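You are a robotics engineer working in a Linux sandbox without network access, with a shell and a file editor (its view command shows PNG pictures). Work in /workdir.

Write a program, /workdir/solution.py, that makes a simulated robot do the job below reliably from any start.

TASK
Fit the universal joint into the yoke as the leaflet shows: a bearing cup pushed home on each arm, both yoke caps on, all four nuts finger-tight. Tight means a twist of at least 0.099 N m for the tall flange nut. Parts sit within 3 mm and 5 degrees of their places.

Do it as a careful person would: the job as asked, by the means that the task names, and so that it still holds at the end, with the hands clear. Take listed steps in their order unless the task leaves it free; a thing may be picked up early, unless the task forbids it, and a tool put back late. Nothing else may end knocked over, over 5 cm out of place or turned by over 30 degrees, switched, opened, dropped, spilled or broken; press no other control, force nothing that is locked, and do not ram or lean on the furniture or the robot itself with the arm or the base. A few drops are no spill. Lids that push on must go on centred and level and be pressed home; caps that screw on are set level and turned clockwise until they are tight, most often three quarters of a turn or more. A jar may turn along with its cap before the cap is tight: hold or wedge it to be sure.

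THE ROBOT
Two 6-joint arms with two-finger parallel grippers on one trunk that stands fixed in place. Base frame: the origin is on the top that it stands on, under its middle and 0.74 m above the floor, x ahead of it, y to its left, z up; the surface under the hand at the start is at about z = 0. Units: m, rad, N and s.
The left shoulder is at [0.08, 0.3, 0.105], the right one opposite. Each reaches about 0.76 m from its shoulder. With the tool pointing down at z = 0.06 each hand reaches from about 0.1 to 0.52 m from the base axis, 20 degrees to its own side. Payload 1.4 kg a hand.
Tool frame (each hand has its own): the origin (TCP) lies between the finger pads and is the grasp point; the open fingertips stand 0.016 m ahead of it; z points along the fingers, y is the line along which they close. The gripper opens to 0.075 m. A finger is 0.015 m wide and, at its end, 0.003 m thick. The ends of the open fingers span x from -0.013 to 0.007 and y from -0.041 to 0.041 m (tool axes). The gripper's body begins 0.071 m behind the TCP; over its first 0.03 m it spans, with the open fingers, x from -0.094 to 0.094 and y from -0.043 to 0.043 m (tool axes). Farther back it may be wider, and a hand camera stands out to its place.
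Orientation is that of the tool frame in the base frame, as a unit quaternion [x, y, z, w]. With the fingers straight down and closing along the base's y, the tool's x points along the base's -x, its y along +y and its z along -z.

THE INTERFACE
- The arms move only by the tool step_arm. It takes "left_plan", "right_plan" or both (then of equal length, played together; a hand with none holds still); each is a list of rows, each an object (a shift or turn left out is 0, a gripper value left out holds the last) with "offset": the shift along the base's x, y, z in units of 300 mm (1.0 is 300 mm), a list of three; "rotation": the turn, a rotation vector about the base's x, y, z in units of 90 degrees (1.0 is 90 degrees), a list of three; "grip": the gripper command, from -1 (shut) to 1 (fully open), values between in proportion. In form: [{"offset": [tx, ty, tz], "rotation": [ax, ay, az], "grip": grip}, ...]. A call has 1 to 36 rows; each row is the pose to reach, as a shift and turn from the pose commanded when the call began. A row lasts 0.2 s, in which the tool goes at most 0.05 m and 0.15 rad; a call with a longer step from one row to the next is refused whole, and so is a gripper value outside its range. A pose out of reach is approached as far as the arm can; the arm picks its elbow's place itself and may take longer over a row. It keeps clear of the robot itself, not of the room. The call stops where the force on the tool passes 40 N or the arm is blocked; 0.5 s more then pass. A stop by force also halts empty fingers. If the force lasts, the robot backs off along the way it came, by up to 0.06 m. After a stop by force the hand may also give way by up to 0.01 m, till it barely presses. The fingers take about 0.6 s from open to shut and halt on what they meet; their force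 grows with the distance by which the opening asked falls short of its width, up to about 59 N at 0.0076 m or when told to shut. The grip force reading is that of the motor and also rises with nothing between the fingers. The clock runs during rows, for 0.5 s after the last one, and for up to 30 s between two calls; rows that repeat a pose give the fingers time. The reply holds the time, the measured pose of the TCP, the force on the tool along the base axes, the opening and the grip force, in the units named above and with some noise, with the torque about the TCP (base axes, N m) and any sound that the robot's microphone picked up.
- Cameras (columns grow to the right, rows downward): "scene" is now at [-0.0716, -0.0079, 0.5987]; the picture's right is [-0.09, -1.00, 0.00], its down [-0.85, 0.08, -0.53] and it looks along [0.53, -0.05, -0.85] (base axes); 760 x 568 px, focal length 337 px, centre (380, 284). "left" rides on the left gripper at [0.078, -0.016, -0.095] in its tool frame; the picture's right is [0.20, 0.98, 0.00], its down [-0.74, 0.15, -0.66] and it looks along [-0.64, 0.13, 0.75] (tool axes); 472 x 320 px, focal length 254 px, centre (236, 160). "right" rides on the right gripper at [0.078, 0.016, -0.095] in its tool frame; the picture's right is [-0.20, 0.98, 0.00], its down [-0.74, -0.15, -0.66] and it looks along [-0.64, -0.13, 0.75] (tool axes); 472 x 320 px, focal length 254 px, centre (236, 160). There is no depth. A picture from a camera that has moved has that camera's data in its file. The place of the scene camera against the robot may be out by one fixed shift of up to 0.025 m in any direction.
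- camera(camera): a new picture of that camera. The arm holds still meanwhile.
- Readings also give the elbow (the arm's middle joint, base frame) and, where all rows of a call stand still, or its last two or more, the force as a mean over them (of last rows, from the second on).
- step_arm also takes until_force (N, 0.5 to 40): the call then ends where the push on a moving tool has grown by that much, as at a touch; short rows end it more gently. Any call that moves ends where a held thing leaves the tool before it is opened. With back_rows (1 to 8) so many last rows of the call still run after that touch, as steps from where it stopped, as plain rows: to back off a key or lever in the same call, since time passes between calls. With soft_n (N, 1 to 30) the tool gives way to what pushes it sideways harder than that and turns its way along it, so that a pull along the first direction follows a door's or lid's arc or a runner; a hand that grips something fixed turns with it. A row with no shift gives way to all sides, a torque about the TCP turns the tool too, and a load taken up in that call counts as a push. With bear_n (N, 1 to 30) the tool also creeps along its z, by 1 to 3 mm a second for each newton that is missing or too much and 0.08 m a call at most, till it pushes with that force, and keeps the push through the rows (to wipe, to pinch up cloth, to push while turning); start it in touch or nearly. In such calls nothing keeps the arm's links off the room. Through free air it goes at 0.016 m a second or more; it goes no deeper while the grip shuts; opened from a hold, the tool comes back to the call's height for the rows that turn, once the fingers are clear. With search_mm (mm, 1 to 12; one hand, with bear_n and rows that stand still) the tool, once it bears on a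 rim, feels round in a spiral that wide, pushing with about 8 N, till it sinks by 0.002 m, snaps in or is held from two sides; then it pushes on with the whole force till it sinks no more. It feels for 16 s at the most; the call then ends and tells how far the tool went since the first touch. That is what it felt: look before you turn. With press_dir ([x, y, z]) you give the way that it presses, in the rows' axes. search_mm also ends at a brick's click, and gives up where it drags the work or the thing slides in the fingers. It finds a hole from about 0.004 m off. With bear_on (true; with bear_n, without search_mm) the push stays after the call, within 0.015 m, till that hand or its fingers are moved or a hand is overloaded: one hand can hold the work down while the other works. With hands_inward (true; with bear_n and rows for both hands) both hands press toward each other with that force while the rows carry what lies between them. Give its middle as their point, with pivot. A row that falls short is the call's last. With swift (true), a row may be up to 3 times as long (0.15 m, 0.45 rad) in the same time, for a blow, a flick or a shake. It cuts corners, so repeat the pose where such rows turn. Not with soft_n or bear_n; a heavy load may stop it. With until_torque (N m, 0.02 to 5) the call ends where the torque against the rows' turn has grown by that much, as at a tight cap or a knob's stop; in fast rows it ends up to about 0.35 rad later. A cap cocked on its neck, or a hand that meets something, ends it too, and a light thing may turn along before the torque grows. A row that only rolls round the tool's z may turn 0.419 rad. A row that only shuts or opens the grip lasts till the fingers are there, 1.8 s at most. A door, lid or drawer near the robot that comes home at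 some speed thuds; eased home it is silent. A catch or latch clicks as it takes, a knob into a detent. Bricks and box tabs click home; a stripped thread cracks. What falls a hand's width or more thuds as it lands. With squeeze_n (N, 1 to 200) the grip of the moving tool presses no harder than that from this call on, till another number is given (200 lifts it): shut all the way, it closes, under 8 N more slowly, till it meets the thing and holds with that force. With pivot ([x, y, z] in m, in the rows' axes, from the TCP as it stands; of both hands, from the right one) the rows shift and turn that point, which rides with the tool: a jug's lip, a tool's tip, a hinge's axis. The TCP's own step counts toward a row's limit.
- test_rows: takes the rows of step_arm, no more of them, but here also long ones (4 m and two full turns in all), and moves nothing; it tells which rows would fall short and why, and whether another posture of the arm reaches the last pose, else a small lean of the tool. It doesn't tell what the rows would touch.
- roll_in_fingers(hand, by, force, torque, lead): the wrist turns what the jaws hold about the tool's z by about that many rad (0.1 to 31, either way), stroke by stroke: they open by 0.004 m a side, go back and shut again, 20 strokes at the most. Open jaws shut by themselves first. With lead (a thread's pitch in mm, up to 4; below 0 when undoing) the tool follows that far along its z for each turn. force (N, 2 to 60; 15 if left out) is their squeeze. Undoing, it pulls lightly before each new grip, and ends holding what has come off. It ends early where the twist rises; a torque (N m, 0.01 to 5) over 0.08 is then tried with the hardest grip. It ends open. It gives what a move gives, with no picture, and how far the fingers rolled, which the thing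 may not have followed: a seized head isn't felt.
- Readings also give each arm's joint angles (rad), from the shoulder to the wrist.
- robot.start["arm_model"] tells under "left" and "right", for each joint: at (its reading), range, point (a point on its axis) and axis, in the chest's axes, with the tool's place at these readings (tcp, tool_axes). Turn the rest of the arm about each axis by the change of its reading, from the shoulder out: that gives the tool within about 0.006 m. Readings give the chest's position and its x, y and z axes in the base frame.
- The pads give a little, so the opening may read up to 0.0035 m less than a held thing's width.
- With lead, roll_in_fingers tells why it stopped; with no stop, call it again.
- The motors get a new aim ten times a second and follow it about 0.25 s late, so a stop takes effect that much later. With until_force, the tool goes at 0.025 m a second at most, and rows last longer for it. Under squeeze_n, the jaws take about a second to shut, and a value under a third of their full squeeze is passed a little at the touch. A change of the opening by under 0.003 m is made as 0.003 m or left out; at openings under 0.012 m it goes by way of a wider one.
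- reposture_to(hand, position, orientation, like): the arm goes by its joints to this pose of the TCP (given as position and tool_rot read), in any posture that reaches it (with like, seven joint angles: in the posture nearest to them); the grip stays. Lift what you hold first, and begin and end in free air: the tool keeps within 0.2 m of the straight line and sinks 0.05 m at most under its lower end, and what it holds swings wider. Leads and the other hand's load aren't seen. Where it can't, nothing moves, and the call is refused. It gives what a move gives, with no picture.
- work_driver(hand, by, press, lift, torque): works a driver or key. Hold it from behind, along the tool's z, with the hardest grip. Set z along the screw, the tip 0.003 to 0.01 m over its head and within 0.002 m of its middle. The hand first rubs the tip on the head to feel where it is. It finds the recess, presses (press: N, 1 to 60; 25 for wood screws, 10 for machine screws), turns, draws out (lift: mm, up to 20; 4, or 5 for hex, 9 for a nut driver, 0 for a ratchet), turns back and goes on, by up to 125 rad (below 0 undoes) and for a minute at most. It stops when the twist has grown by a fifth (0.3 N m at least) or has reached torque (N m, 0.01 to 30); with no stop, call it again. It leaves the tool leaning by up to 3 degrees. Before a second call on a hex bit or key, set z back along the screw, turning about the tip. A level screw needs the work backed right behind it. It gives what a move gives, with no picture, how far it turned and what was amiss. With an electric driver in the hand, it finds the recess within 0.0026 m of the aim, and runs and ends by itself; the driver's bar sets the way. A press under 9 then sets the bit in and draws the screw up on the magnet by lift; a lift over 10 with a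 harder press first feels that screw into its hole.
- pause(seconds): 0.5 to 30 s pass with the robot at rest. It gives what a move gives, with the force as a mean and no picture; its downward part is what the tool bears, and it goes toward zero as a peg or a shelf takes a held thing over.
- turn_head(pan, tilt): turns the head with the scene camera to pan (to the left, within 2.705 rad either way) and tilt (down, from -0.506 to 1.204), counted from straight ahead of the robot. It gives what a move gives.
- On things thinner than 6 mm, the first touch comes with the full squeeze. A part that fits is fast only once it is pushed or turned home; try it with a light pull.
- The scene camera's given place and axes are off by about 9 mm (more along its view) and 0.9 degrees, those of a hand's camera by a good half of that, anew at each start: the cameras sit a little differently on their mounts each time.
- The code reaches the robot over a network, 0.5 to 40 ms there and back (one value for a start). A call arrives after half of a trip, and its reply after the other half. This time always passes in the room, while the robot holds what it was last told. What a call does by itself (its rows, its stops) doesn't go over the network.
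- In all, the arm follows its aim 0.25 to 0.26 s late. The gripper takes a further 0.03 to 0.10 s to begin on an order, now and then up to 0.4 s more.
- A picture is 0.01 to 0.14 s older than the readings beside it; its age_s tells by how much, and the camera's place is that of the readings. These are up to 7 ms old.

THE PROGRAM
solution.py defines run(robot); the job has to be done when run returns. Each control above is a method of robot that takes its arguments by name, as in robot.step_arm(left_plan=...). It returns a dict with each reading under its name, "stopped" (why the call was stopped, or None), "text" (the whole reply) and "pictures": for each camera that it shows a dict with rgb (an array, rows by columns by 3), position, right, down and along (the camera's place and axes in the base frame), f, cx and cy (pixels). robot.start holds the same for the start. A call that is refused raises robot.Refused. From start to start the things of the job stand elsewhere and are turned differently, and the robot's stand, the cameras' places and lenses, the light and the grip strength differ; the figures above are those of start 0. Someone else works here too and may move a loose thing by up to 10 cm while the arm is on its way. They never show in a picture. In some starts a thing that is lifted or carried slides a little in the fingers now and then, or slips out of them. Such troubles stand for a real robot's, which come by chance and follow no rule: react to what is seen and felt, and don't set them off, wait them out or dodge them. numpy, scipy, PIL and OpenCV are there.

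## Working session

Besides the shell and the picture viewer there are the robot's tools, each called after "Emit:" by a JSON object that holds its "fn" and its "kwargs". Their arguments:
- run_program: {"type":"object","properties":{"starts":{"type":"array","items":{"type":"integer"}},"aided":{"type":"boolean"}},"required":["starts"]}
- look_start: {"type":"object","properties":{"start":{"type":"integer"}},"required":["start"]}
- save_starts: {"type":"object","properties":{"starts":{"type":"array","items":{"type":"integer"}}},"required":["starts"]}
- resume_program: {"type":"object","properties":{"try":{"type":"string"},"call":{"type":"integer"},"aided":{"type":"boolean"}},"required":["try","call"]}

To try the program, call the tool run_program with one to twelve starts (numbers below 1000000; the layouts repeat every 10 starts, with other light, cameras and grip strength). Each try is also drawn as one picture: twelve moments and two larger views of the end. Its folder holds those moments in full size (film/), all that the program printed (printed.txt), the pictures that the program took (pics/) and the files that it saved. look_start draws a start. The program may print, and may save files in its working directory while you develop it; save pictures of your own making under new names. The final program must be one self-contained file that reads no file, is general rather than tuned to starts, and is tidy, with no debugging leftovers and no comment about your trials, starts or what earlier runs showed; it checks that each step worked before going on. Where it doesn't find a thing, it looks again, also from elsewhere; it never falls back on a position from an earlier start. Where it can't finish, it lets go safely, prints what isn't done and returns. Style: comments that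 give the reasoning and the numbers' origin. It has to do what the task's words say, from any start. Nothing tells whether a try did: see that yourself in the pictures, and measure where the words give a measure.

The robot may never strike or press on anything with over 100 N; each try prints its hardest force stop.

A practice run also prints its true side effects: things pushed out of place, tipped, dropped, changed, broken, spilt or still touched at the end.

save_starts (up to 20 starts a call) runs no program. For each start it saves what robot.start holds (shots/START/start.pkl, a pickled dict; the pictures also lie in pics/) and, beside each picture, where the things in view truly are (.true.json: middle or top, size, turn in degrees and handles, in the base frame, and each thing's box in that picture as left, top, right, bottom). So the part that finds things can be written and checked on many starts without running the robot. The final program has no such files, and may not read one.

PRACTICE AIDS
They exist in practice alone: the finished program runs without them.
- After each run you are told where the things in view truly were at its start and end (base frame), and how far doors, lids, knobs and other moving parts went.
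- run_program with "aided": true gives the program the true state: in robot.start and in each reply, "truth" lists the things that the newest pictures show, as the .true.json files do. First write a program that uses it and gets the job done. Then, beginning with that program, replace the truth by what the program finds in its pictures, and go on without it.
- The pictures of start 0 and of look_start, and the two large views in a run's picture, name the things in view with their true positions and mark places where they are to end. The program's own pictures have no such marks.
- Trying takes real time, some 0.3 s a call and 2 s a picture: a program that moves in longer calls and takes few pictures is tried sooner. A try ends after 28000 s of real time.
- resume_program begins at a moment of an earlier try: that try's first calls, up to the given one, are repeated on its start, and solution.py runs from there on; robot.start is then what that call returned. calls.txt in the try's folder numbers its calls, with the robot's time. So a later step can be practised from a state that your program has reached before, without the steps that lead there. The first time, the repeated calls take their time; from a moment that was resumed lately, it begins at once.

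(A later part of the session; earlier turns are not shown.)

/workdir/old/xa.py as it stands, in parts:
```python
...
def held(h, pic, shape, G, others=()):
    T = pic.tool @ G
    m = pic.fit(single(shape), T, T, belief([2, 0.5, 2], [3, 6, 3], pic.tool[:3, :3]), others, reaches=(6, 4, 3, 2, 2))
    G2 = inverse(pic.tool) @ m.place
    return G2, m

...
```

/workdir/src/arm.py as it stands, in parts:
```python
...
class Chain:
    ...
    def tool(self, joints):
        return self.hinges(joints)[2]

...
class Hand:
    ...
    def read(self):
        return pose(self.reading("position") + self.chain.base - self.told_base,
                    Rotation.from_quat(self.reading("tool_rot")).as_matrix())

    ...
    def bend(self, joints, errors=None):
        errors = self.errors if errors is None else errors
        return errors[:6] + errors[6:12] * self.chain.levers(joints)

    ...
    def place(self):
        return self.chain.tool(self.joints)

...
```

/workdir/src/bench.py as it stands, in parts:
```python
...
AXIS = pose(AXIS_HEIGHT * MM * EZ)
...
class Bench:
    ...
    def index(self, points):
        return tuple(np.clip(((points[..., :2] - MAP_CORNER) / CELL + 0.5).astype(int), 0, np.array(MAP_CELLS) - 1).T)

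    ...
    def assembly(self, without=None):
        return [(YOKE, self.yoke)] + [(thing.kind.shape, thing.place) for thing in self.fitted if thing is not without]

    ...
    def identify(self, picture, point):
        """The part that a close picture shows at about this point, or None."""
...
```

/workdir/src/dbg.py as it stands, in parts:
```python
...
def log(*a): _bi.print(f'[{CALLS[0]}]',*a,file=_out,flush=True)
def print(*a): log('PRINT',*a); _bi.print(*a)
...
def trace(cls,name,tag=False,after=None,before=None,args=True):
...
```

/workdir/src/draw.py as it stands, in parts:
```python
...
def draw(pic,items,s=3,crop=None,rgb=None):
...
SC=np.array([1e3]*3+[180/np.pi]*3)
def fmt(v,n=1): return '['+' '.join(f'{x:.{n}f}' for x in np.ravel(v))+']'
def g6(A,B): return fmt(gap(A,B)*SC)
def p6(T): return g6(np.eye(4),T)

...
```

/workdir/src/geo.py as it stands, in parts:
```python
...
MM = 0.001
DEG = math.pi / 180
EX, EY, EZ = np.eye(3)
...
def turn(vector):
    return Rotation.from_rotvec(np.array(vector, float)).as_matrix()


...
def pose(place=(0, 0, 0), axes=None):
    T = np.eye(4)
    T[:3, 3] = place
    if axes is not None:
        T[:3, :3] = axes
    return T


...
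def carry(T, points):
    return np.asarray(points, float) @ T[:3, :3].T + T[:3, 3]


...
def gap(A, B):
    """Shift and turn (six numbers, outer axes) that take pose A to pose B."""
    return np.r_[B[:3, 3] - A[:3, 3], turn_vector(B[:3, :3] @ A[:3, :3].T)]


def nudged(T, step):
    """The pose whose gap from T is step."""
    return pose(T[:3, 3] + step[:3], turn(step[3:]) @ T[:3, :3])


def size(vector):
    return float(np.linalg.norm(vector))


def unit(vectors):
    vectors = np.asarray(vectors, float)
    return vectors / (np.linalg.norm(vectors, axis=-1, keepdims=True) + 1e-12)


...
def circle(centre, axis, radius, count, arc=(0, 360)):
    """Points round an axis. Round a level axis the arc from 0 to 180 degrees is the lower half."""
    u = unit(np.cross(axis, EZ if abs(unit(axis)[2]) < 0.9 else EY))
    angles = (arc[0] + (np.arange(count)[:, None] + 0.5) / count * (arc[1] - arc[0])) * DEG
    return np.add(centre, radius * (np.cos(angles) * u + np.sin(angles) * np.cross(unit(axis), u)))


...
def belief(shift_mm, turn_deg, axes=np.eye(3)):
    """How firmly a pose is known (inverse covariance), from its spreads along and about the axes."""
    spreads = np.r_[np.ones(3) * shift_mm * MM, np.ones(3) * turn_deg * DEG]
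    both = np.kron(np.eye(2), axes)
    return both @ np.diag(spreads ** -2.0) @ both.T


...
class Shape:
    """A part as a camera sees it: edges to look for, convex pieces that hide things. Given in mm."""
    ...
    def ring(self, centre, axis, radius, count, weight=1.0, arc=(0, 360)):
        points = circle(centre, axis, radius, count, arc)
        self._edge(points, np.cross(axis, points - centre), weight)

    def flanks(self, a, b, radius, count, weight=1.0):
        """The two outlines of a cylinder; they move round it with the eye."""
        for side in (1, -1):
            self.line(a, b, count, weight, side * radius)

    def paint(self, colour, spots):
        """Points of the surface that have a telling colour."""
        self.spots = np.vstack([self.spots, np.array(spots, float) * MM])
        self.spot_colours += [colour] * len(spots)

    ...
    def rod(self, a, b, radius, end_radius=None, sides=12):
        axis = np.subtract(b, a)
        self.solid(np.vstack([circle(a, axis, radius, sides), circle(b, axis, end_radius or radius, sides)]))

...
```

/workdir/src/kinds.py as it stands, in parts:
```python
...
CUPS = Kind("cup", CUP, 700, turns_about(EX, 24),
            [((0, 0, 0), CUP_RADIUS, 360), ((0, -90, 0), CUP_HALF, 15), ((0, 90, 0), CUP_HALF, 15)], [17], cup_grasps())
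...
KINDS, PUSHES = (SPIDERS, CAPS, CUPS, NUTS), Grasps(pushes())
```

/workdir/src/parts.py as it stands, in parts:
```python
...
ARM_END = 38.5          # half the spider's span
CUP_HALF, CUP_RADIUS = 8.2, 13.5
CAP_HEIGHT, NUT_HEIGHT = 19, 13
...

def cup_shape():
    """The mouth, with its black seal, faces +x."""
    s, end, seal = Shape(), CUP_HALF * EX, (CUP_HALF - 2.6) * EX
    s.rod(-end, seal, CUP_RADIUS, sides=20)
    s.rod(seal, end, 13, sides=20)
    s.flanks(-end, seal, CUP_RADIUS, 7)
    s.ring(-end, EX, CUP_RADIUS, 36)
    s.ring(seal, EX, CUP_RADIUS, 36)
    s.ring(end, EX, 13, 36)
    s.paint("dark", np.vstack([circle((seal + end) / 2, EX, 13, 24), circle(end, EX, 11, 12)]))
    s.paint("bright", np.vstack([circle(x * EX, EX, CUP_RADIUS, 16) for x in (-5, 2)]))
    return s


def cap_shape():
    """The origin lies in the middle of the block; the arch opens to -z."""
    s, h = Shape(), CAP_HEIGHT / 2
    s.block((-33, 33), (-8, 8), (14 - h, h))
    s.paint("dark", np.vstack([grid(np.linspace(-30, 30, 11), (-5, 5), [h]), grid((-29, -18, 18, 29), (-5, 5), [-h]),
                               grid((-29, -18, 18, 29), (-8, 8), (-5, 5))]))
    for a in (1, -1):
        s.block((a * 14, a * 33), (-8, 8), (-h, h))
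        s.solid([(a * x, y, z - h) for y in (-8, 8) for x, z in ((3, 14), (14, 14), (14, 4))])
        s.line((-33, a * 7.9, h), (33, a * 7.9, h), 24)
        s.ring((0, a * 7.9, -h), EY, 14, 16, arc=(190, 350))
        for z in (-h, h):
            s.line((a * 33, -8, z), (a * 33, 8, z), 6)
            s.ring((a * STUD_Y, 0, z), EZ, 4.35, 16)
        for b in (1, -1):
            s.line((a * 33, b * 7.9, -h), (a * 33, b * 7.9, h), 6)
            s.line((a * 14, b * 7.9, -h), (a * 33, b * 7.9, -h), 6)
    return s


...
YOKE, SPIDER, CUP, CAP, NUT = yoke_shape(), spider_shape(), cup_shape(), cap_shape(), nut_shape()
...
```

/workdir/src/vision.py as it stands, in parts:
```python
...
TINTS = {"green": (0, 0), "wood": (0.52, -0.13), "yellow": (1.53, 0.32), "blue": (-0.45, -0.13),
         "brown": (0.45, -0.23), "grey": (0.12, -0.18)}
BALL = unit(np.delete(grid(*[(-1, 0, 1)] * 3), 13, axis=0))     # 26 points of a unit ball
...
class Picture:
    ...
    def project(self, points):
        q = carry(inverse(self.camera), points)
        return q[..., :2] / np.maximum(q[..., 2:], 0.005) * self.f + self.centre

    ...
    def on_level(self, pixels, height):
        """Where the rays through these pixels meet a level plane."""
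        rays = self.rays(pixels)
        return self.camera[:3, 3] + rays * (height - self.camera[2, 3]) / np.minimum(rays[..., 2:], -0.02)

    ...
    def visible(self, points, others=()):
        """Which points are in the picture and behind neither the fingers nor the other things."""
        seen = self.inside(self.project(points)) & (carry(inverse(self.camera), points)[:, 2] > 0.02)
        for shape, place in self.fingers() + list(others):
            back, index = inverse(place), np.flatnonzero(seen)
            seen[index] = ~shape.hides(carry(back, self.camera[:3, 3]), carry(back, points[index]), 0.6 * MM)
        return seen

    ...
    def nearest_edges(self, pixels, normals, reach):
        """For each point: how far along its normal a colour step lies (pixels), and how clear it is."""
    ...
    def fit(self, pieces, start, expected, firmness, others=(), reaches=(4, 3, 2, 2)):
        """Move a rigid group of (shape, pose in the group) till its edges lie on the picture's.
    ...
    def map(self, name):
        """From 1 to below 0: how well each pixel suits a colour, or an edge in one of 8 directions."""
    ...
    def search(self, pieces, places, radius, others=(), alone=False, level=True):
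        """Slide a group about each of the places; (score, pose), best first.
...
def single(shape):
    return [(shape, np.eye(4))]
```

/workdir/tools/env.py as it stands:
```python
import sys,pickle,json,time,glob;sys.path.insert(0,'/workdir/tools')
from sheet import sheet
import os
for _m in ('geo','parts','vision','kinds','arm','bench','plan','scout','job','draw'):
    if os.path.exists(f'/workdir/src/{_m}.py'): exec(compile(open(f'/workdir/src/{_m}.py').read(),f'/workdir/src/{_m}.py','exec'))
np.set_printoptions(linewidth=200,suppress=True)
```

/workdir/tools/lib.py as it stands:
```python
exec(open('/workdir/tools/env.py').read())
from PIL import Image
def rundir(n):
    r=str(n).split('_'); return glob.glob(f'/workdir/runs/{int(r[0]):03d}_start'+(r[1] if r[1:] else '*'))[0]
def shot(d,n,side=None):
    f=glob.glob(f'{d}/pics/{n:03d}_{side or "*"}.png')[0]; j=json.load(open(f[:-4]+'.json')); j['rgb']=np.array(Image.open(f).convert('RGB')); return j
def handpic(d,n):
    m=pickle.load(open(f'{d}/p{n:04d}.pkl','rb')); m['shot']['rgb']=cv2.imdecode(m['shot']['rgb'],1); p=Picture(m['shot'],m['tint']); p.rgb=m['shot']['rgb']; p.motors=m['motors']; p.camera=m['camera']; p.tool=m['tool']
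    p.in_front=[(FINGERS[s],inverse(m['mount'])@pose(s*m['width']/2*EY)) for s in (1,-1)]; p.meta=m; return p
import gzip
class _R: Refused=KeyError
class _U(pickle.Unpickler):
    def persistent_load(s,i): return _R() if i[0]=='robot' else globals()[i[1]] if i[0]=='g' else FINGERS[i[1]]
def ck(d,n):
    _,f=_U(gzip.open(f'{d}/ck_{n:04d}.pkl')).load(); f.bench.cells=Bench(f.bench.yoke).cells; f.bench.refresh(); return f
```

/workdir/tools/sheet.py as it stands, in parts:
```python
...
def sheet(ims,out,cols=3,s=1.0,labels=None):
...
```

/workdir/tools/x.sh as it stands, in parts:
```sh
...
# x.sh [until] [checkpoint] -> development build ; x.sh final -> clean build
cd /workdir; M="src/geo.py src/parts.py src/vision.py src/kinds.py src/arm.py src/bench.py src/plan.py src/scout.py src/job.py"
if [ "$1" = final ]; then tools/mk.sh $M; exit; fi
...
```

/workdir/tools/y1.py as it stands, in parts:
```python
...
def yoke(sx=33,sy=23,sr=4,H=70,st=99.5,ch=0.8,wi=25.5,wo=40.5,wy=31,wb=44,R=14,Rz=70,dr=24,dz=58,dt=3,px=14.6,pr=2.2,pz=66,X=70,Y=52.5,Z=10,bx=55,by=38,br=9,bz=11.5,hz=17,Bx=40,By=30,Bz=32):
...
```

View /workdir/v/a.png

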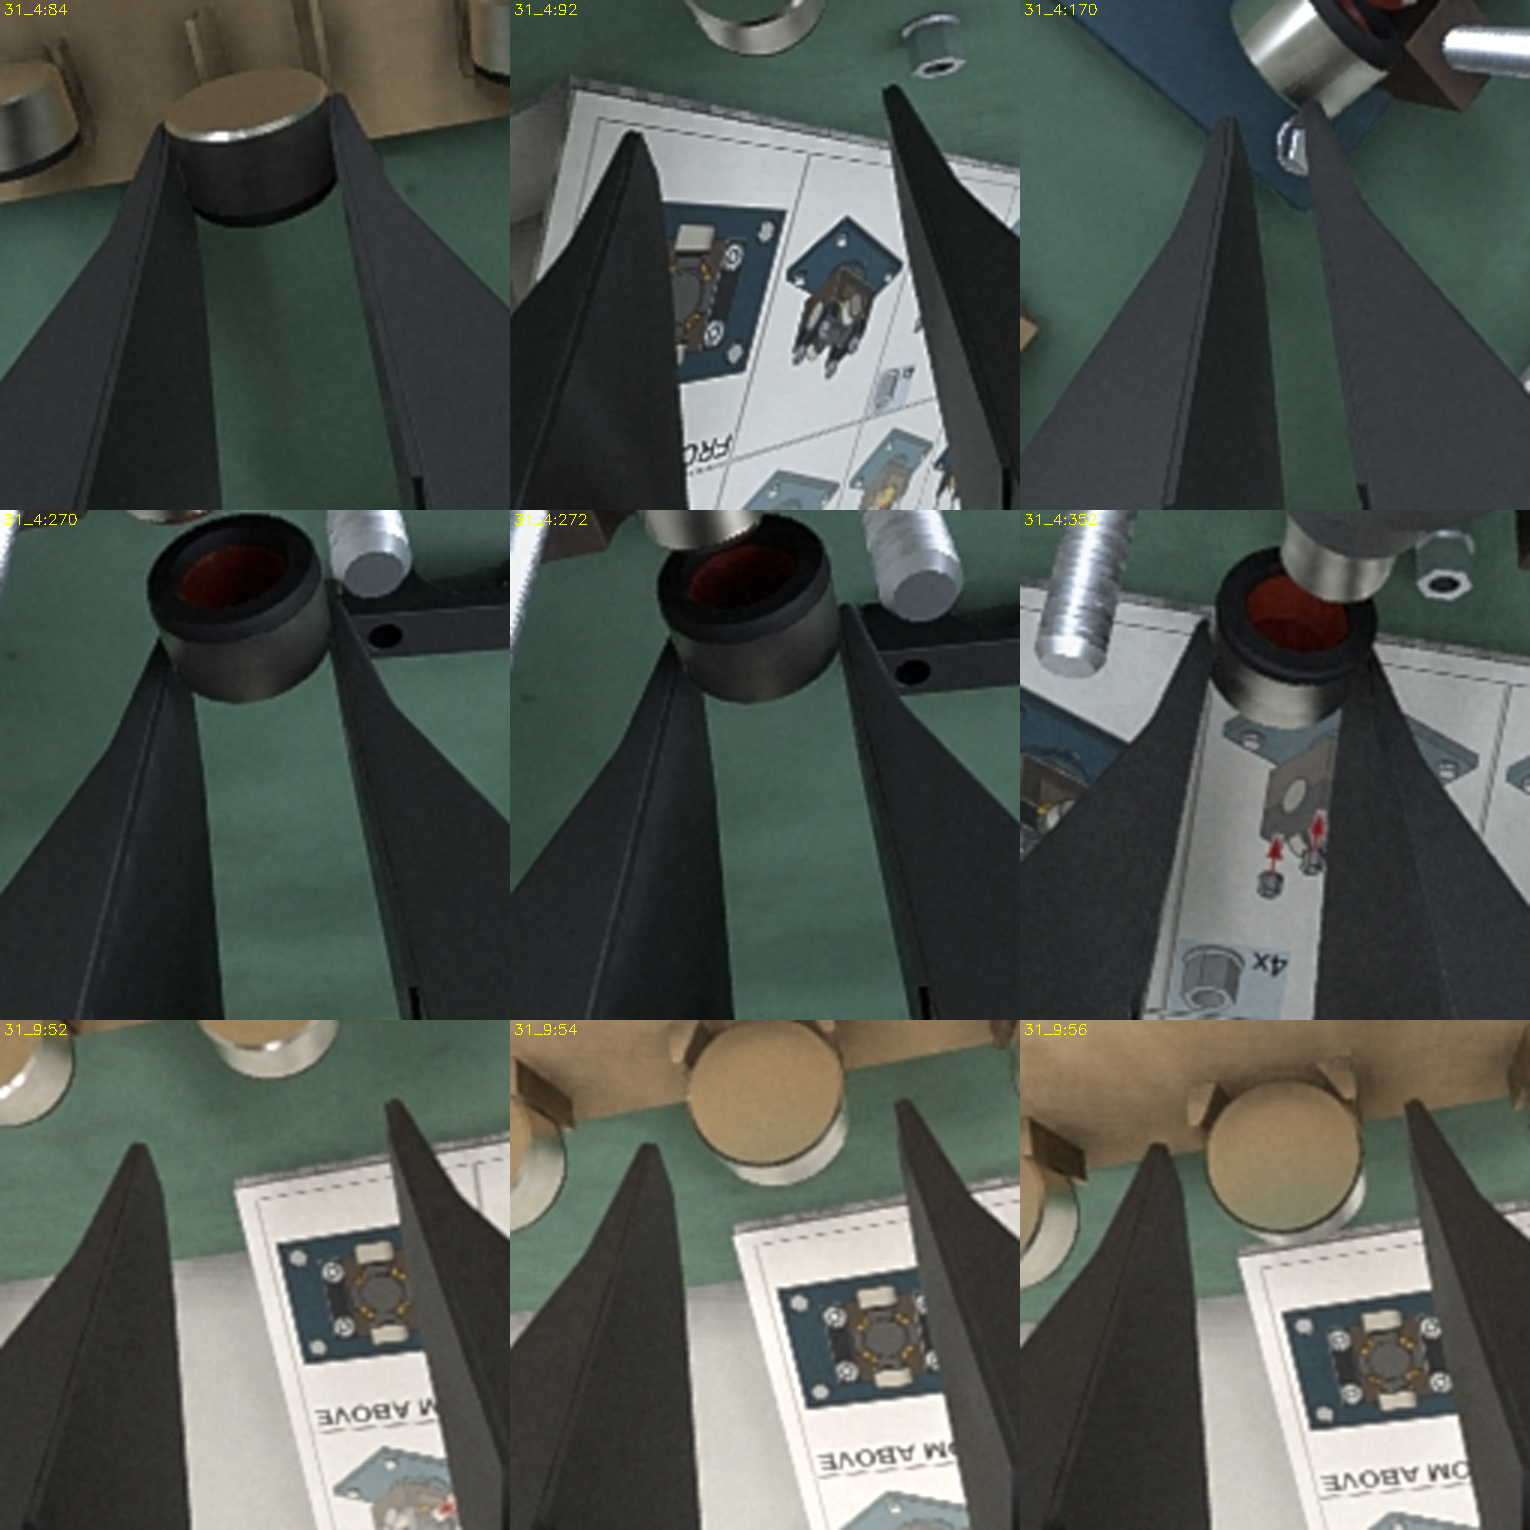

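```bash
cd /workdir && cp -r src old/src031 && python3 - <<'EOF'
s=open('src/parts.py').read()
a=s.index('def cup_shape'); b=s.index('def cap_shape')
s=s[:a]+'''def cup_shape():
    """The mouth, with its black seal and its red inside, faces +x."""
    s, end, chamfer, seal = Shape(), CUP_HALF * EX, (1 - CUP_HALF) * EX, (CUP_HALF - CUP_SEAL) * EX
    s.rod(-end, chamfer, 12.75, CUP_RADIUS, sides=20)
    s.rod(chamfer, seal, CUP_RADIUS, sides=20)
    s.rod(seal, end, 13, sides=20)
    s.flanks(chamfer, seal, CUP_RADIUS, 7)
    for centre, radius, count in ((-end, 12.75, 36), (chamfer, CUP_RADIUS, 36), (seal, CUP_RADIUS, 36), (end, 13, 36), (end, 8.3, 24)):
        s.ring(centre, EX, radius, count)
    s.paint("dark", np.vstack([circle((seal + end) / 2, EX, 13, 24), circle(end, EX, 11, 12)]))
    s.paint("red", circle(end, EX, 4.5, 10))
    s.paint("bright", np.vstack([circle(x * EX, EX, CUP_RADIUS, 12) for x in (-5, 2)]))
    return s


'''+s[b:]
s=s.replace("CUP_HALF, CUP_RADIUS = 8.2, 13.5","CUP_HALF, CUP_RADIUS, CUP_SEAL = 8.5, 13.5, 3.2")
open('src/parts.py','w').write(s)
EOF
cat > tools/t21.py <<'EOF'
exec(open('/workdir/tools/lib.py').read())
for r,n,xy in (('31_4',352,(150+(1298-1020)/3,90+(615-510)/3)),('31_4',270,(150+232/3,90+(575-510)/3)),('31_4',170,(150+(1380-1020)/3,90+4/3))):
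    p=handpic(rundir(r),n); x,y=map(int,xy); print(p.tint[y-1:y+2,x-3:x+4].reshape(-1,2).mean(0),p.tint[y-1:y+2,x-3:x+4].reshape(-1,2).std(0),p.light[y,x],p.rgb[y,x])
import re
# bore ring radius
data=[]
for r in ('31_4','31_9'):
    d=rundir(r)
    for l in open(d+'/log.txt'):
        m=re.match(r'\[(\d+)\] +watch .*held\[(.*?)\] in yoke',l)
        if m and int(m[1])>60:
            v=np.array(m[2].split(),float)/SC; p=handpic(d,int(m[1])); T=p.tool@nudged(np.eye(4),v)
            if unit((p.camera-T)[:3,3])@T[:3,0]>0.45: data.append((p,T))
print(len(data)); out=[]
for p,T in data[::2]:
    m=p.fit(single(CUP),T,T,belief([3,3,3],[2,4,2],p.tool[:3,:3]),reaches=(3,2,2)); row=[]
    for rad in (7.6,8,8.3,8.6,9,9.4,10):
        s=Shape(); s.rod(-8.5*EX,8.5*EX,13); s.ring(8.5*EX,EX,rad,36); w,_,px,nr=p.trace(s,m.place); o,cl=p.nearest_edges(px,nr,2); row.append(np.mean(cl*np.exp(-(o/0.45)**2)))
    out.append(row+[m.share])
print(fmt(np.mean(out,0),2))
EOF
python3 tools/t21.py
```

```text
[ 1.5995694 -0.5087673] [0.12036566 0.02652918] 0.33857486 [55 16 10]
[ 1.7327173  -0.66536295] [0.1679366 0.0706417] 0.12129914 [25  4  3]
[ 0.9921348 -0.4415917] [0.21464497 0.02756026] 0.40850946 [62 29 23]
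131
[0.10 0.10 0.07 0.07 0.15 0.23 0.06 0.76]
```

```bash
cd /workdir && python3 - <<'EOF'
s=open('src/parts.py').read()
s=s.replace('''    for centre, radius, count in ((-end, 12.75, 36), (chamfer, CUP_RADIUS, 36), (seal, CUP_RADIUS, 36), (end, 13, 36), (end, 8.3, 24)):
        s.ring(centre, EX, radius, count)
''','''    for centre, radius in ((-end, 12.75), (chamfer, CUP_RADIUS), (seal, CUP_RADIUS), (end, 13)):
        s.ring(centre, EX, radius, 36)
''')
open('src/parts.py','w').write(s)
s=open('src/vision.py').read()
s=s.replace('"brown": (0.45, -0.23), "grey"','"brown": (0.45, -0.23), "red": (1.45, -0.55), "grey"')
open('src/vision.py','w').write(s)
EOF
cat > tools/sets.py <<'EOF'
# pictures of a run with the state of the last checkpoint before each
import re
def pictures(r,lo=0,hi=9999):
    d=rundir(r); cks=sorted(int(f[-8:-4]) for f in glob.glob(d+'/ck_*.pkl')); held={}; cache={}
    for l in open(d+'/log.txt'):
        m=re.match(r'\[(\d+)\] +watch .*held\[(.*?)\] in yoke',l)
        if m: held[int(m[1])]=nudged(np.eye(4),np.array(m[2].split(),float)/SC)
    for n in sorted(int(f[-8:-4]) for f in glob.glob(d+'/p[0-9]*.pkl')):
        if not lo<=n<=hi: continue
        later=[c for c in cks if c>=n] or cks[-1:]; before=[c for c in cks if c<n] or cks[:1]
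        for c in (later[0],before[-1]):
            if c not in cache: cache[c]=ck(d,c)
        f=cache[before[-1]]; p=handpic(d,n); h=cache[later[0]].hands[p.meta['side']=='left']
        if not h.calibrated: continue
        p.tool0=h.chain.tool(p.motors+h.bend(p.motors)); p.hand=h; p.n=n; p.held=held.get(n); p.kind=next(g.kind for g in f.goals if not g.done)
        p.things=[t for t in p.meta['truth'] or []]
        yield f,p
def plain(p): p.tool=p.tool0; p.camera=p.tool@p.meta['mount']
EOF
cat > tools/t22.py <<'EOF'
exec(open('/workdir/tools/lib.py').read());exec(open('/workdir/tools/sets.py').read())
for r in sys.argv[1:]:
  last=None
  for f,p in pictures(r):
    plain(p); yoke=f.bench.yoke
    if size(p.camera[:3,3]-yoke[:3,3])>0.33: continue
    if last is not None and size(gap(last,p.tool)[:3])<0.02: continue
    last=p.tool
    others=f.bench.assembly()[1:]+([(p.kind.shape,p.tool@p.held)] if p.held is not None else [])
    t=time.time(); a=p.fit(single(YOKE),yoke,yoke,belief(3,0.15),others,reaches=(7,5,3,2,2)); t1=time.time()
    if a.count<40: continue
    rad=int(0.008*p.f/size(p.camera[:3,3]-carry(yoke,0.06*EZ)))
    res=p.search(single(YOKE),[pose(p.camera[:3,2]*d*MM)@yoke for d in (-6,-3,0,3,6)],rad,others,level=False)
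    ms=[p.fit(single(YOKE),s,yoke,belief(3,0.15),others,reaches=(3,2,2)) for _,s in res[:2]]; b=max(ms,key=lambda m:m.share); t2=time.time()
    c=p.fit(single(YOKE),b.place,yoke,belief(3,1),others,reaches=(3,2,2))
    print(r,p.n,p.meta['side'][0],'H' if p.held is not None else ' ',f'n{a.count:4d} direct {a.share:.2f}',g6(yoke@AXIS,a.place@AXIS),f'| search {res[0][0]:.2f} {b.share:.2f}',g6(yoke@AXIS,b.place@AXIS),f'| free {c.share:.2f}',g6(yoke@AXIS,c.place@AXIS),f'{t1-t:.2f} {t2-t1:.2f}')
EOF
python3 tools/t22.py 31_4 > v/o4.txt & python3 tools/t22.py 31_9 > v/o9.txt; wait; cat v/o4.txt
```

```text
31_4 6 l   n 457 direct 0.90 [-1.1 0.9 0.2 -0.2 0.1 0.2] | search 0.38 0.90 [-1.1 0.9 0.2 -0.2 0.1 0.2] | free 0.90 [-1.1 0.8 -0.0 -0.6 0.2 0.3] 0.07 0.36
31_4 8 l   n 444 direct 0.89 [0.5 0.0 1.0 -0.0 0.4 0.1] | search 0.39 0.89 [0.5 0.0 1.0 -0.0 0.4 0.1] | free 0.88 [0.6 -0.1 0.9 0.0 0.7 0.2] 0.03 0.30
31_4 10 l   n 452 direct 0.89 [0.8 0.5 0.1 -0.1 0.0 0.2] | search 0.29 0.90 [0.8 0.5 0.1 -0.1 0.1 0.2] | free 0.89 [0.8 0.4 0.0 -0.2 0.1 0.2] 0.04 0.29
31_4 12 l   n 453 direct 0.83 [1.2 0.5 0.1 -0.1 0.1 0.3] | search 0.42 0.83 [1.2 0.5 0.1 -0.1 0.1 0.3] | free 0.84 [1.2 0.5 0.1 -0.2 0.2 0.5] 0.05 0.29
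31_4 16 l   n 428 direct 0.89 [0.2 0.3 0.0 -0.1 0.5 -0.1] | search 0.40 0.89 [0.2 0.3 0.0 -0.1 0.5 -0.1] | free 0.89 [0.4 0.2 -0.2 -0.3 0.9 -0.2] 0.03 0.36
31_4 20 l   n  90 direct 0.80 [-1.7 -2.4 -0.6 -0.0 0.0 0.0] | search 0.23 0.81 [-1.7 -2.4 -0.6 -0.0 0.0 0.0] | free 0.79 [-1.5 -2.4 -0.4 -0.2 0.3 0.2] 0.05 0.38
31_4 22 l   n  82 direct 0.85 [-1.9 -2.6 -0.2 0.0 -0.0 0.0] | search 0.20 0.85 [-1.9 -2.6 -0.2 0.0 -0.0 0.0] | free 0.85 [-1.8 -2.6 -0.5 0.3 -0.1 0.4] 0.05 0.38
31_4 31 l H n 270 direct 0.82 [2.7 1.5 0.5 -0.1 0.1 0.4] | search 0.28 0.81 [2.7 1.5 0.5 -0.1 0.1 0.4] | free 0.83 [2.7 1.5 0.5 -0.1 0.1 0.5] 0.08 0.34
31_4 46 l   n 291 direct 0.84 [0.8 0.3 -0.0 -0.0 0.2 0.1] | search 0.37 0.84 [0.8 0.3 -0.0 -0.0 0.2 0.1] | free 0.83 [0.8 0.2 -0.1 0.0 0.4 0.2] 0.04 0.25
31_4 48 l   n 240 direct 0.78 [-0.7 0.7 -0.7 -0.1 0.3 0.2] | search 0.26 0.81 [-0.9 0.8 -0.6 -0.1 0.3 0.2] | free 0.82 [-0.8 0.7 -0.7 -0.1 0.9 0.3] 0.03 0.22
31_4 51 r   n 333 direct 0.82 [1.4 -0.4 -0.2 0.1 0.1 -0.0] | search 0.33 0.82 [1.4 -0.4 -0.2 0.1 0.1 -0.0] | free 0.82 [1.5 -0.3 -0.3 0.1 0.3 -0.1] 0.03 0.25
31_4 53 r   n 353 direct 0.91 [-0.2 -0.3 -1.1 0.0 0.0 -0.0] | search 0.34 0.91 [-0.2 -0.3 -1.1 0.0 0.0 -0.0] | free 0.90 [-0.2 -0.3 -1.1 0.1 0.0 -0.0] 0.03 0.26
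31_4 55 r   n 350 direct 0.85 [1.1 -0.8 0.5 0.1 0.1 -0.1] | search 0.25 0.86 [1.2 -0.8 0.5 0.0 0.1 -0.1] | free 0.85 [1.1 -0.9 0.5 0.0 0.4 -0.2] 0.03 0.25
31_4 57 r   n 336 direct 0.85 [1.1 -1.5 -0.4 0.1 0.1 -0.2] | search 0.29 0.85 [1.1 -1.5 -0.4 0.1 0.1 -0.2] | free 0.86 [1.2 -1.5 -0.5 0.0 0.3 -0.4] 0.04 0.27
31_4 61 r   n 350 direct 0.84 [1.8 -1.0 0.1 0.1 0.0 -0.1] | search 0.31 0.84 [1.8 -1.0 0.2 0.1 0.0 -0.1] | free 0.85 [1.8 -1.0 0.2 0.2 0.1 -0.2] 0.04 0.28
31_4 101 r H n  90 direct 0.76 [-0.5 0.3 -0.5 -0.1 -0.0 -0.0] | search 0.30 0.76 [-0.5 0.3 -0.5 -0.1 -0.0 -0.0] | free 0.79 [-0.4 0.4 -0.6 -0.5 -0.5 -0.3] 0.03 0.19
31_4 163 r H n  87 direct 0.75 [-0.7 -0.1 0.2 0.1 -0.0 -0.0] | search 0.33 0.73 [-0.7 -0.0 0.2 0.1 -0.0 0.0] | free 0.76 [-0.7 -0.1 0.4 0.6 -0.2 -0.2] 0.03 0.19
31_4 168 r   n 262 direct 0.85 [-0.1 -1.0 0.1 0.1 -0.1 0.0] | search 0.40 0.86 [-0.1 -1.0 0.1 0.1 -0.1 0.0] | free 0.84 [-0.1 -1.0 0.0 0.4 -0.2 0.1] 0.04 0.24
31_4 170 r   n 228 direct 0.83 [-1.9 -1.4 0.3 0.2 -0.3 0.1] | search 0.36 0.82 [-1.9 -1.4 0.3 0.2 -0.3 0.1] | free 0.86 [-1.8 -1.3 0.2 0.2 -0.7 0.1] 0.03 0.22
31_4 176 r   n 280 direct 0.93 [-0.9 -1.1 0.3 0.1 -0.2 0.1] | search 0.39 0.93 [-0.9 -1.1 0.3 0.1 -0.2 0.1] | free 0.92 [-0.9 -1.1 0.3 0.2 -0.4 0.1] 0.04 0.24
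31_4 181 l   n 151 direct 0.62 [2.4 2.3 0.7 -0.1 0.0 0.1] | search 0.23 0.64 [2.3 2.2 1.1 -0.1 0.1 0.1] | free 0.76 [2.5 2.4 0.7 -0.8 0.6 0.1] 0.03 0.20
31_4 200 r H n  50 direct 0.86 [-0.7 -1.4 -1.5 -0.0 -0.0 -0.0] | search 0.42 0.86 [-0.7 -1.4 -1.5 -0.0 -0.0 -0.0] | free 0.89 [-0.5 -1.3 -1.7 -0.2 -0.1 -0.1] 0.02 0.18
31_4 222 l H n  69 direct 0.58 [0.9 2.8 0.3 -0.1 -0.1 -0.0] | search 0.27 0.65 [0.2 1.8 0.7 -0.0 -0.1 0.0] | free 0.67 [-0.2 1.5 0.8 0.4 -0.4 0.5] 0.03 0.18
31_4 230 r   n 114 direct 0.92 [-0.9 -2.0 -0.4 0.1 -0.0 0.0] | search 0.42 0.92 [-0.9 -2.0 -0.4 0.0 -0.0 0.0] | free 0.92 [-1.1 -2.1 0.0 0.3 -0.3 0.0] 0.02 0.33
31_4 234 r   n 154 direct 0.86 [0.1 -0.5 0.3 0.1 -0.0 -0.1] | search 0.32 0.86 [0.1 -0.5 0.3 0.1 -0.0 -0.1] | free 0.85 [0.0 -0.6 0.4 0.2 -0.0 -0.1] 0.03 0.20
31_4 239 l   n  73 direct 0.72 [1.3 1.9 0.6 -0.1 0.0 0.1] | search 0.25 0.75 [1.1 1.8 0.6 -0.1 0.0 0.1] | free 0.75 [0.4 1.6 0.5 -0.3 0.1 0.4] 0.04 0.25
31_4 241 l   n  49 direct 0.77 [1.9 2.6 1.0 0.1 -0.0 0.1] | search 0.22 0.67 [1.0 2.4 1.0 -0.0 0.0 0.1] | free 0.84 [1.3 2.2 1.3 0.2 0.3 0.8] 0.02 0.20
31_4 270 r H n 137 direct 0.43 [1.6 3.6 -4.5 -0.1 0.1 0.0] | search 0.42 0.75 [2.6 -1.6 2.5 0.2 -0.0 -0.1] | free 0.82 [2.5 -1.5 2.2 0.9 -0.1 -0.2] 0.06 0.30
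31_4 292 r H n 131 direct 0.46 [1.8 1.1 -0.7 -0.0 0.0 -0.0] | search 0.38 0.82 [2.3 -1.9 2.8 0.1 -0.1 -0.0] | free 0.89 [2.2 -1.8 2.5 0.7 -0.2 -0.2] 0.03 0.19
31_4 297 r   n 246 direct 0.87 [1.4 -0.9 3.0 0.1 0.1 0.1] | search 0.29 0.89 [1.4 -0.9 2.9 0.1 0.1 0.1] | free 0.89 [1.4 -0.9 2.8 0.4 0.1 0.1] 0.03 0.23
31_4 299 r   n 175 direct 0.89 [1.4 -1.2 3.5 0.2 -0.1 0.0] | search 0.37 0.90 [1.4 -1.2 3.6 0.2 -0.1 0.0] | free 0.90 [1.4 -1.2 3.6 0.4 -0.1 0.1] 0.03 0.21
31_4 305 r   n 235 direct 0.87 [2.6 -1.4 3.0 0.2 0.0 -0.0] | search 0.29 0.87 [2.6 -1.4 3.0 0.2 0.0 -0.0] | free 0.88 [2.5 -1.4 2.9 0.5 0.0 -0.1] 0.03 0.23
31_4 307 r   n 223 direct 0.84 [-1.6 -1.9 0.4 0.0 -0.1 -0.0] | search 0.26 0.83 [-1.6 -1.9 0.4 0.0 -0.1 -0.0] | free 0.84 [-1.6 -1.9 0.4 0.1 -0.2 -0.0] 0.03 0.22
31_4 328 r H n  54 direct 0.96 [-0.5 0.9 0.5 0.1 0.0 -0.0] | search 0.29 0.96 [-0.6 0.8 0.5 0.1 0.0 -0.0] | free 0.99 [-0.5 0.8 0.4 0.3 0.2 0.0] 0.02 0.18
31_4 352 l H n 119 direct 0.41 [-0.6 0.5 0.0 0.0 0.0 -0.1] | search 0.29 0.87 [1.2 3.0 -0.9 0.0 0.2 0.4] | free 0.89 [1.2 3.0 -0.9 0.1 0.4 0.4] 0.03 0.21
31_4 365 l   n 291 direct 0.86 [-0.0 1.7 -0.6 -0.1 -0.0 -0.0] | search 0.31 0.87 [-0.0 1.7 -0.6 -0.1 -0.0 -0.0] | free 0.88 [-0.0 1.7 -0.5 -0.5 -0.1 0.0] 0.04 0.25
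31_4 369 l   n 164 direct 0.89 [-1.2 1.3 -1.4 -0.3 0.2 0.1] | search 0.37 0.91 [-1.2 1.4 -1.4 -0.3 0.2 0.1] | free 0.91 [-1.2 1.3 -1.5 -0.7 0.3 0.0] 0.03 0.21
31_4 375 l   n 214 direct 0.83 [0.1 1.7 -0.8 -0.1 0.0 0.3] | search 0.33 0.85 [0.1 1.7 -0.8 -0.1 0.0 0.3] | free 0.87 [0.2 1.5 -1.0 -0.5 -0.1 0.4] 0.03 0.23
31_4 377 l   n 291 direct 0.90 [-1.5 0.6 -0.8 -0.2 -0.0 0.0] | search 0.33 0.89 [-1.5 0.6 -0.8 -0.2 -0.0 0.0] | free 0.88 [-1.5 0.6 -0.6 -0.6 0.0 0.1] 0.04 0.25
31_4 386 r   n  48 direct 0.75 [0.6 -1.6 4.7 -0.0 -0.1 -0.0] | search 0.36 0.75 [0.6 -1.6 4.8 -0.0 -0.1 -0.0] | free 0.96 [-0.2 -2.6 1.0 0.1 -1.0 -0.1] 0.06 0.26
31_4 388 r   n  64 direct 0.88 [2.2 -0.7 4.6 -0.0 -0.1 -0.1] | search 0.29 0.75 [2.3 -1.6 3.4 0.0 -0.0 -0.1] | free 0.92 [1.7 -1.3 2.9 -0.2 -0.6 -0.2] 0.02 0.18
31_4 390 r   n 124 direct 0.55 [-0.4 -1.6 1.7 -0.0 -0.0 -0.0] | search 0.25 0.81 [-1.1 -3.2 1.6 0.1 -0.1 -0.1] | free 0.91 [-0.7 -3.0 2.0 0.3 -0.3 -0.4] 0.03 0.20
31_4 392 r   n 133 direct 0.45 [0.3 1.0 -3.2 -0.0 -0.0 -0.0] | search 0.38 0.59 [-1.9 -3.0 -1.5 0.1 0.0 0.1] | free 0.65 [-1.6 -3.1 -0.8 0.5 0.1 0.6] 0.03 0.20
31_4 394 r   n 102 direct 0.43 [0.7 -0.2 -1.4 -0.0 -0.1 0.0] | search 0.36 0.92 [-0.8 -2.7 2.3 0.2 -0.1 0.1] | free 0.89 [-0.7 -2.7 2.3 0.5 -0.2 0.2] 0.03 0.19
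31_4 396 r   n  87 direct 0.84 [-1.4 -2.2 0.9 0.2 -0.1 -0.0] | search 0.36 0.81 [-1.4 -2.2 0.9 0.2 -0.1 -0.0] | free 0.88 [-1.4 -2.1 1.0 0.5 -0.2 -0.1] 0.03 0.19
31_4 400 r   n  61 direct 0.66 [-0.1 -1.3 2.5 -0.0 -0.1 -0.0] | search 0.35 0.74 [-1.0 -3.1 -1.2 -0.0 -0.0 -0.0] | free 0.89 [-0.1 -1.8 0.1 -0.5 0.0 -1.0] 0.04 0.19
31_4 412 r   n  98 direct 0.95 [-1.5 -1.1 -0.9 -0.0 -0.1 0.0] | search 0.38 0.95 [-1.5 -1.1 -0.9 -0.0 -0.1 0.0] | free 0.96 [-1.3 -1.0 -1.0 -0.2 -0.4 -0.2] 0.03 0.21
31_4 414 r   n 100 direct 0.88 [-0.0 -2.6 1.2 0.2 -0.1 -0.1] | search 0.37 0.90 [0.0 -2.6 1.2 0.2 -0.2 -0.1] | free 0.89 [0.0 -2.6 1.2 0.5 -0.3 -0.1] 0.03 0.19
31_4 417 l   n 158 direct 0.76 [-0.9 1.3 -1.0 -0.1 -0.0 -0.0] | search 0.19 0.75 [-0.9 1.4 -1.0 -0.1 -0.0 -0.0] | free 0.73 [-0.9 1.2 -1.0 -0.2 -0.0 0.0] 0.03 0.21
31_4 419 l   n 114 direct 0.72 [-0.8 0.6 -0.9 -0.1 0.0 0.0] | search 0.10 0.74 [-1.3 -0.3 -1.8 -0.1 0.0 -0.0] | free 0.74 [-1.2 -0.1 -1.7 -0.1 0.3 -0.1] 0.03 0.20
31_4 428 l H n 180 direct 0.61 [0.7 2.0 -0.0 0.0 -0.1 0.1] | search 0.19 0.68 [0.3 0.1 -1.2 0.1 -0.0 0.1] | free 0.68 [0.3 -0.4 -1.2 0.2 -0.2 0.4] 0.03 0.27
31_4 458 l H n 163 direct 0.93 [1.1 -0.6 1.0 -0.1 0.2 0.2] | search 0.34 0.93 [1.1 -0.6 1.0 -0.0 0.2 0.2] | free 0.95 [1.0 -0.6 0.8 -0.1 0.5 0.3] 0.03 0.21
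31_4 462 l   n 265 direct 0.70 [-0.8 2.5 -0.5 -0.0 -0.1 0.0] | search 0.16 0.73 [-1.4 0.9 -2.4 0.1 -0.1 0.1] | free 0.72 [-1.4 0.8 -2.7 0.7 -0.2 0.2] 0.04 0.24
31_4 464 l   n 120 direct 0.78 [-1.2 3.7 1.7 -0.0 -0.0 0.0] | search 0.22 0.87 [-1.7 2.6 -0.9 0.0 0.2 0.1] | free 0.85 [-1.7 2.7 -0.9 0.1 0.5 0.2] 0.03 0.20
31_4 466 l   n 215 direct 0.52 [1.2 1.5 0.5 -0.0 -0.0 0.2] | search 0.29 0.84 [-1.7 0.7 0.1 -0.0 0.2 0.1] | free 0.86 [-1.7 0.7 0.2 -0.2 0.5 0.1] 0.03 0.22
31_4 470 l   n  83 direct 0.74 [0.0 1.1 2.9 -0.1 0.2 0.1] | search 0.34 0.75 [0.0 1.2 3.1 -0.1 0.1 0.1] | free 0.88 [0.6 -0.9 -0.2 -0.5 0.9 0.2] 0.02 0.19
31_4 474 l   n  75 direct 0.65 [-1.1 -0.2 1.2 0.0 0.0 -0.1] | search 0.39 0.91 [-1.5 -1.6 2.7 0.0 0.0 -0.1] | free 0.94 [-0.7 -2.2 1.4 0.1 0.6 -0.2] 0.02 0.18
31_4 483 l H n 115 direct 0.92 [-1.1 -1.0 2.6 -0.1 0.2 0.0] | search 0.42 0.91 [-1.2 -1.0 2.6 -0.1 0.2 0.0] | free 0.95 [-0.4 -1.5 1.2 0.2 0.7 0.1] 0.03 0.20
31_4 485 l H n 198 direct 0.81 [1.0 0.9 1.2 -0.0 0.0 0.1] | search 0.16 0.78 [1.1 0.9 1.2 -0.0 -0.0 0.1] | free 0.82 [0.9 1.0 1.2 0.0 0.0 0.3] 0.03 0.23
31_4 506 l H n 105 direct 0.87 [1.5 0.7 -0.2 -0.1 0.0 0.1] | search 0.34 0.88 [1.5 0.7 -0.3 -0.1 0.0 0.1] | free 0.92 [1.8 0.8 -0.4 -0.4 0.7 0.2] 0.07 0.31
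31_4 522 l H n 178 direct 0.82 [1.8 1.2 0.7 -0.1 0.1 0.1] | search 0.26 0.83 [1.8 1.2 0.7 -0.1 0.1 0.1] | free 0.86 [1.9 1.3 0.6 0.0 0.5 0.5] 0.03 0.23
31_4 540 l   n 233 direct 0.92 [-0.0 -1.2 1.0 0.0 0.2 0.2] | search 0.38 0.92 [-0.0 -1.2 1.0 0.0 0.2 0.2] | free 0.91 [-0.1 -1.2 1.0 0.0 0.4 0.2] 0.04 0.24
31_4 542 l   n 255 direct 0.86 [2.1 0.7 1.3 -0.1 0.2 0.4] | search 0.26 0.86 [2.1 0.7 1.3 -0.1 0.2 0.4] | free 0.85 [2.2 0.7 1.2 -0.1 0.5 0.6] 0.04 0.23
31_4 548 l   n 223 direct 0.93 [0.7 -0.8 1.2 0.0 0.1 0.1] | search 0.37 0.93 [0.7 -0.8 1.2 0.0 0.1 0.1] | free 0.94 [0.7 -0.8 1.2 0.0 0.3 0.2] 0.03 0.23
```

```bash
cd /workdir && cat >> tools/sets.py <<'EOF'
_LAY=[(0.225,-0.12),(0.274,-0.095),(0.227,-0.193),(0.275,-0.045),(0.225,-0.195),(0.275,-0.145)]
def shift_of(f):
    y=f.bench.yoke[:2,3]; return np.r_[y-min(map(np.array,_LAY),key=lambda p:size(p-y)),0]
KN={k.name:k for k in KINDS}
def loose_truth(f,p):
    for t in p.things:
        k=KN.get(t['name'].split()[-1])
        if k and 'leaflet' not in t['name']: yield k,np.array(t['centre'])+shift_of(f),t
EOF
cat > tools/t23.py <<'EOF'
exec(open('/workdir/tools/lib.py').read());exec(open('/workdir/tools/sets.py').read())
rng=np.random.default_rng(0); bad=[]; tally=collections.Counter() if (collections:=__import__('collections')) else 0
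for r in sys.argv[1:]:
  seen=[]
  for f,p in pictures(r):
    if any(size(gap(T,p.tool)*[1,1,1,.1,.1,.1])<0.04 for T in seen): continue
    seen.append(p.tool); eye=p.camera[:3,3]
    pts=[(k,c,t) for k,c,t in loose_truth(f,p) if c[2]<0.03]
    c0=p.on_level(p.centre+[0,-70]+rng.normal(size=2)*40,0.008)
    if all(size(c0-c)>0.05 for _,c,_ in pts): pts.append((None,c0,None))
    for k,c,t in pts:
        ray=c-eye
        if not(0.11<size(ray)<0.28 and ray[2]<-0.5*size(ray)): continue
        if p.visible(c+0.014*BALL,f.bench.assembly()).mean()<0.8: continue
        t0=time.time(); th=f.bench.identify(p,c*[1,1,0]+np.r_[rng.normal(size=2)*0.005,0.008])
        ok=(th is None) if k is None else th is not None and th.kind is k and size((th.place[:3,3]-c)[:2])<0.012 and abs(th.place[2,3]-c[2])<0.003
        if ok and k is CUPS:
            want=turn((t['yaw']+90)*DEG*EZ)[:,0] if 45<t['tilt']<135 else None
            ok=abs(th.place[2,0])>0.9 if want is None else th.place[:3,0]@want>0.97
        tally[k.name if k else 'none','ok' if ok else 'missed' if th is None else 'wrong']+=1
        if not ok:
            print(r,p.n,k and k.name,fmt(c*1e3,0),t and (t['yaw'],t['tilt']),'->',th and th.kind.name+p6(th.place),f'{size(ray):.2f}',flush=True)
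            x,y=p.project(c); im=draw(p,[(th.kind.shape,th.place)] if th else [],2,rgb=p.rgb); im=np.pad(im,((120,120),(120,120),(0,0)))[int(2*y):int(2*y)+240,int(2*x):int(2*x)+240]; bad.append((im,f'{p.n} {k and k.name}>{th and th.kind.name}'))
print(sorted(tally.items()))
if bad: sheet([b[0] for b in bad],f'/workdir/v/id_{sys.argv[1]}.png',6,1,[b[1] for b in bad])
EOF
(python3 tools/t23.py 31_4 > v/o4.txt 2>&1 & python3 tools/t23.py 31_9 > v/o9.txt 2>&1; wait); cat v/o4.txt v/o9.txt
```

```text
31_4 6 cap [224 93 10] (173.0, 0) -> None 0.25
31_4 10 cap [224 93 10] (173.0, 0) -> nut[197.3 94.1 6.5 180.0 -2.1 -0.0] 0.27
31_4 63 cup [264 -356 22] (-90.0, 90) -> nut[281.1 -362.2 15.9 68.6 -70.3 -70.3] 0.16
31_4 67 cup [265 -244 22] (-90.0, 90) -> nut[265.6 -246.3 15.9 68.7 70.2 70.2] 0.16
31_4 236 cup [336 -117 14] (75.0, 90) -> cup[337.4 -119.5 13.3 0.0 0.0 -14.1] 0.15
31_4 257 cup [21 -135 13] (-41.0, 90) -> cup[23.2 -137.7 13.3 -0.0 -0.0 -130.4] 0.15
31_4 261 cup [21 -135 13] (-41.0, 90) -> cup[22.6 -138.2 13.3 -0.0 -0.0 -129.7] 0.13
31_4 444 cup [275 204 14] (178.0, 90) -> cup[275.7 202.2 13.3 0.0 0.0 88.3] 0.16
31_4 444 cap [224 93 10] (173.0, 0) -> None 0.20
31_4 447 cup [275 204 14] (178.0, 90) -> nut[270.5 200.0 7.9 68.9 69.9 69.9] 0.17
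31_4 470 cup [170 -32 15] (136.0, 41) -> cup[169.5 -38.3 8.5 0.0 90.0 -0.0] 0.16
31_4 470 nut [160 -40 7] (174.0, 0) -> cup[169.5 -38.4 8.5 0.0 90.0 -0.0] 0.18
31_4 472 cup [170 -32 15] (136.0, 41) -> cup[172.7 -35.3 8.5 -0.1 90.0 0.1] 0.17
31_4 472 nut [160 -40 7] (174.0, 0) -> cup[172.7 -35.6 8.5 0.2 -90.0 0.2] 0.17
31_4 478 cup [170 -32 15] (136.0, 41) -> cup[171.2 -34.5 8.5 0.3 90.0 -0.3] 0.13
31_4 478 nut [160 -40 7] (174.0, 0) -> cup[172.4 -33.1 8.5 -0.1 90.0 0.1] 0.14
[(('cap', 'missed'), 2), (('cap', 'ok'), 12), (('cap', 'wrong'), 1), (('cup', 'ok'), 35), (('cup', 'wrong'), 10), (('none', 'ok'), 11), (('nut', 'ok'), 31), (('nut', 'wrong'), 3), (('spider', 'ok'), 1)]
31_9 9 nut [179 -213 7] (-51.0, 0) -> nut[197.9 -224.3 6.5 0.0 0.0 -15.7] 0.20
31_9 50 cup [289 -357 22] (-86.0, 90) -> nut[302.5 -362.2 15.9 68.9 -69.9 -69.9] 0.15
31_9 444 cup [171 -43 13] (149.0, 90) -> nut[179.8 -44.5 7.9 87.6 -24.4 -24.4] 0.20
31_9 521 cup [68 -123 14] (-144.0, 90) -> cup[66.4 -126.4 13.3 0.0 0.0 126.8] 0.16
31_9 524 cup [68 -123 14] (-144.0, 90) -> cup[66.7 -122.2 13.3 0.0 0.0 127.0] 0.16
31_9 560 cup [294 -414 22] (-88.0, 90) -> nut[290.7 -427.2 15.9 72.3 64.3 64.3] 0.20
[(('cap', 'ok'), 1), (('cup', 'ok'), 15), (('cup', 'wrong'), 5), (('none', 'ok'), 6), (('nut', 'ok'), 29), (('nut', 'wrong'), 1), (('spider', 'ok'), 2)]
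```

```bash
cd /workdir && python3 -c "
import cv2,numpy as np
a=cv2.imread('v/id_31_4.png');b=cv2.imread('v/id_31_9.png');w=max(a.shape[1],b.shape[1])
cv2.imwrite('v/a.png',np.vstack([np.pad(x,((0,0),(0,w-x.shape[1]),(0,0))) for x in (a,b)]))"
```

```text
(no output)
```

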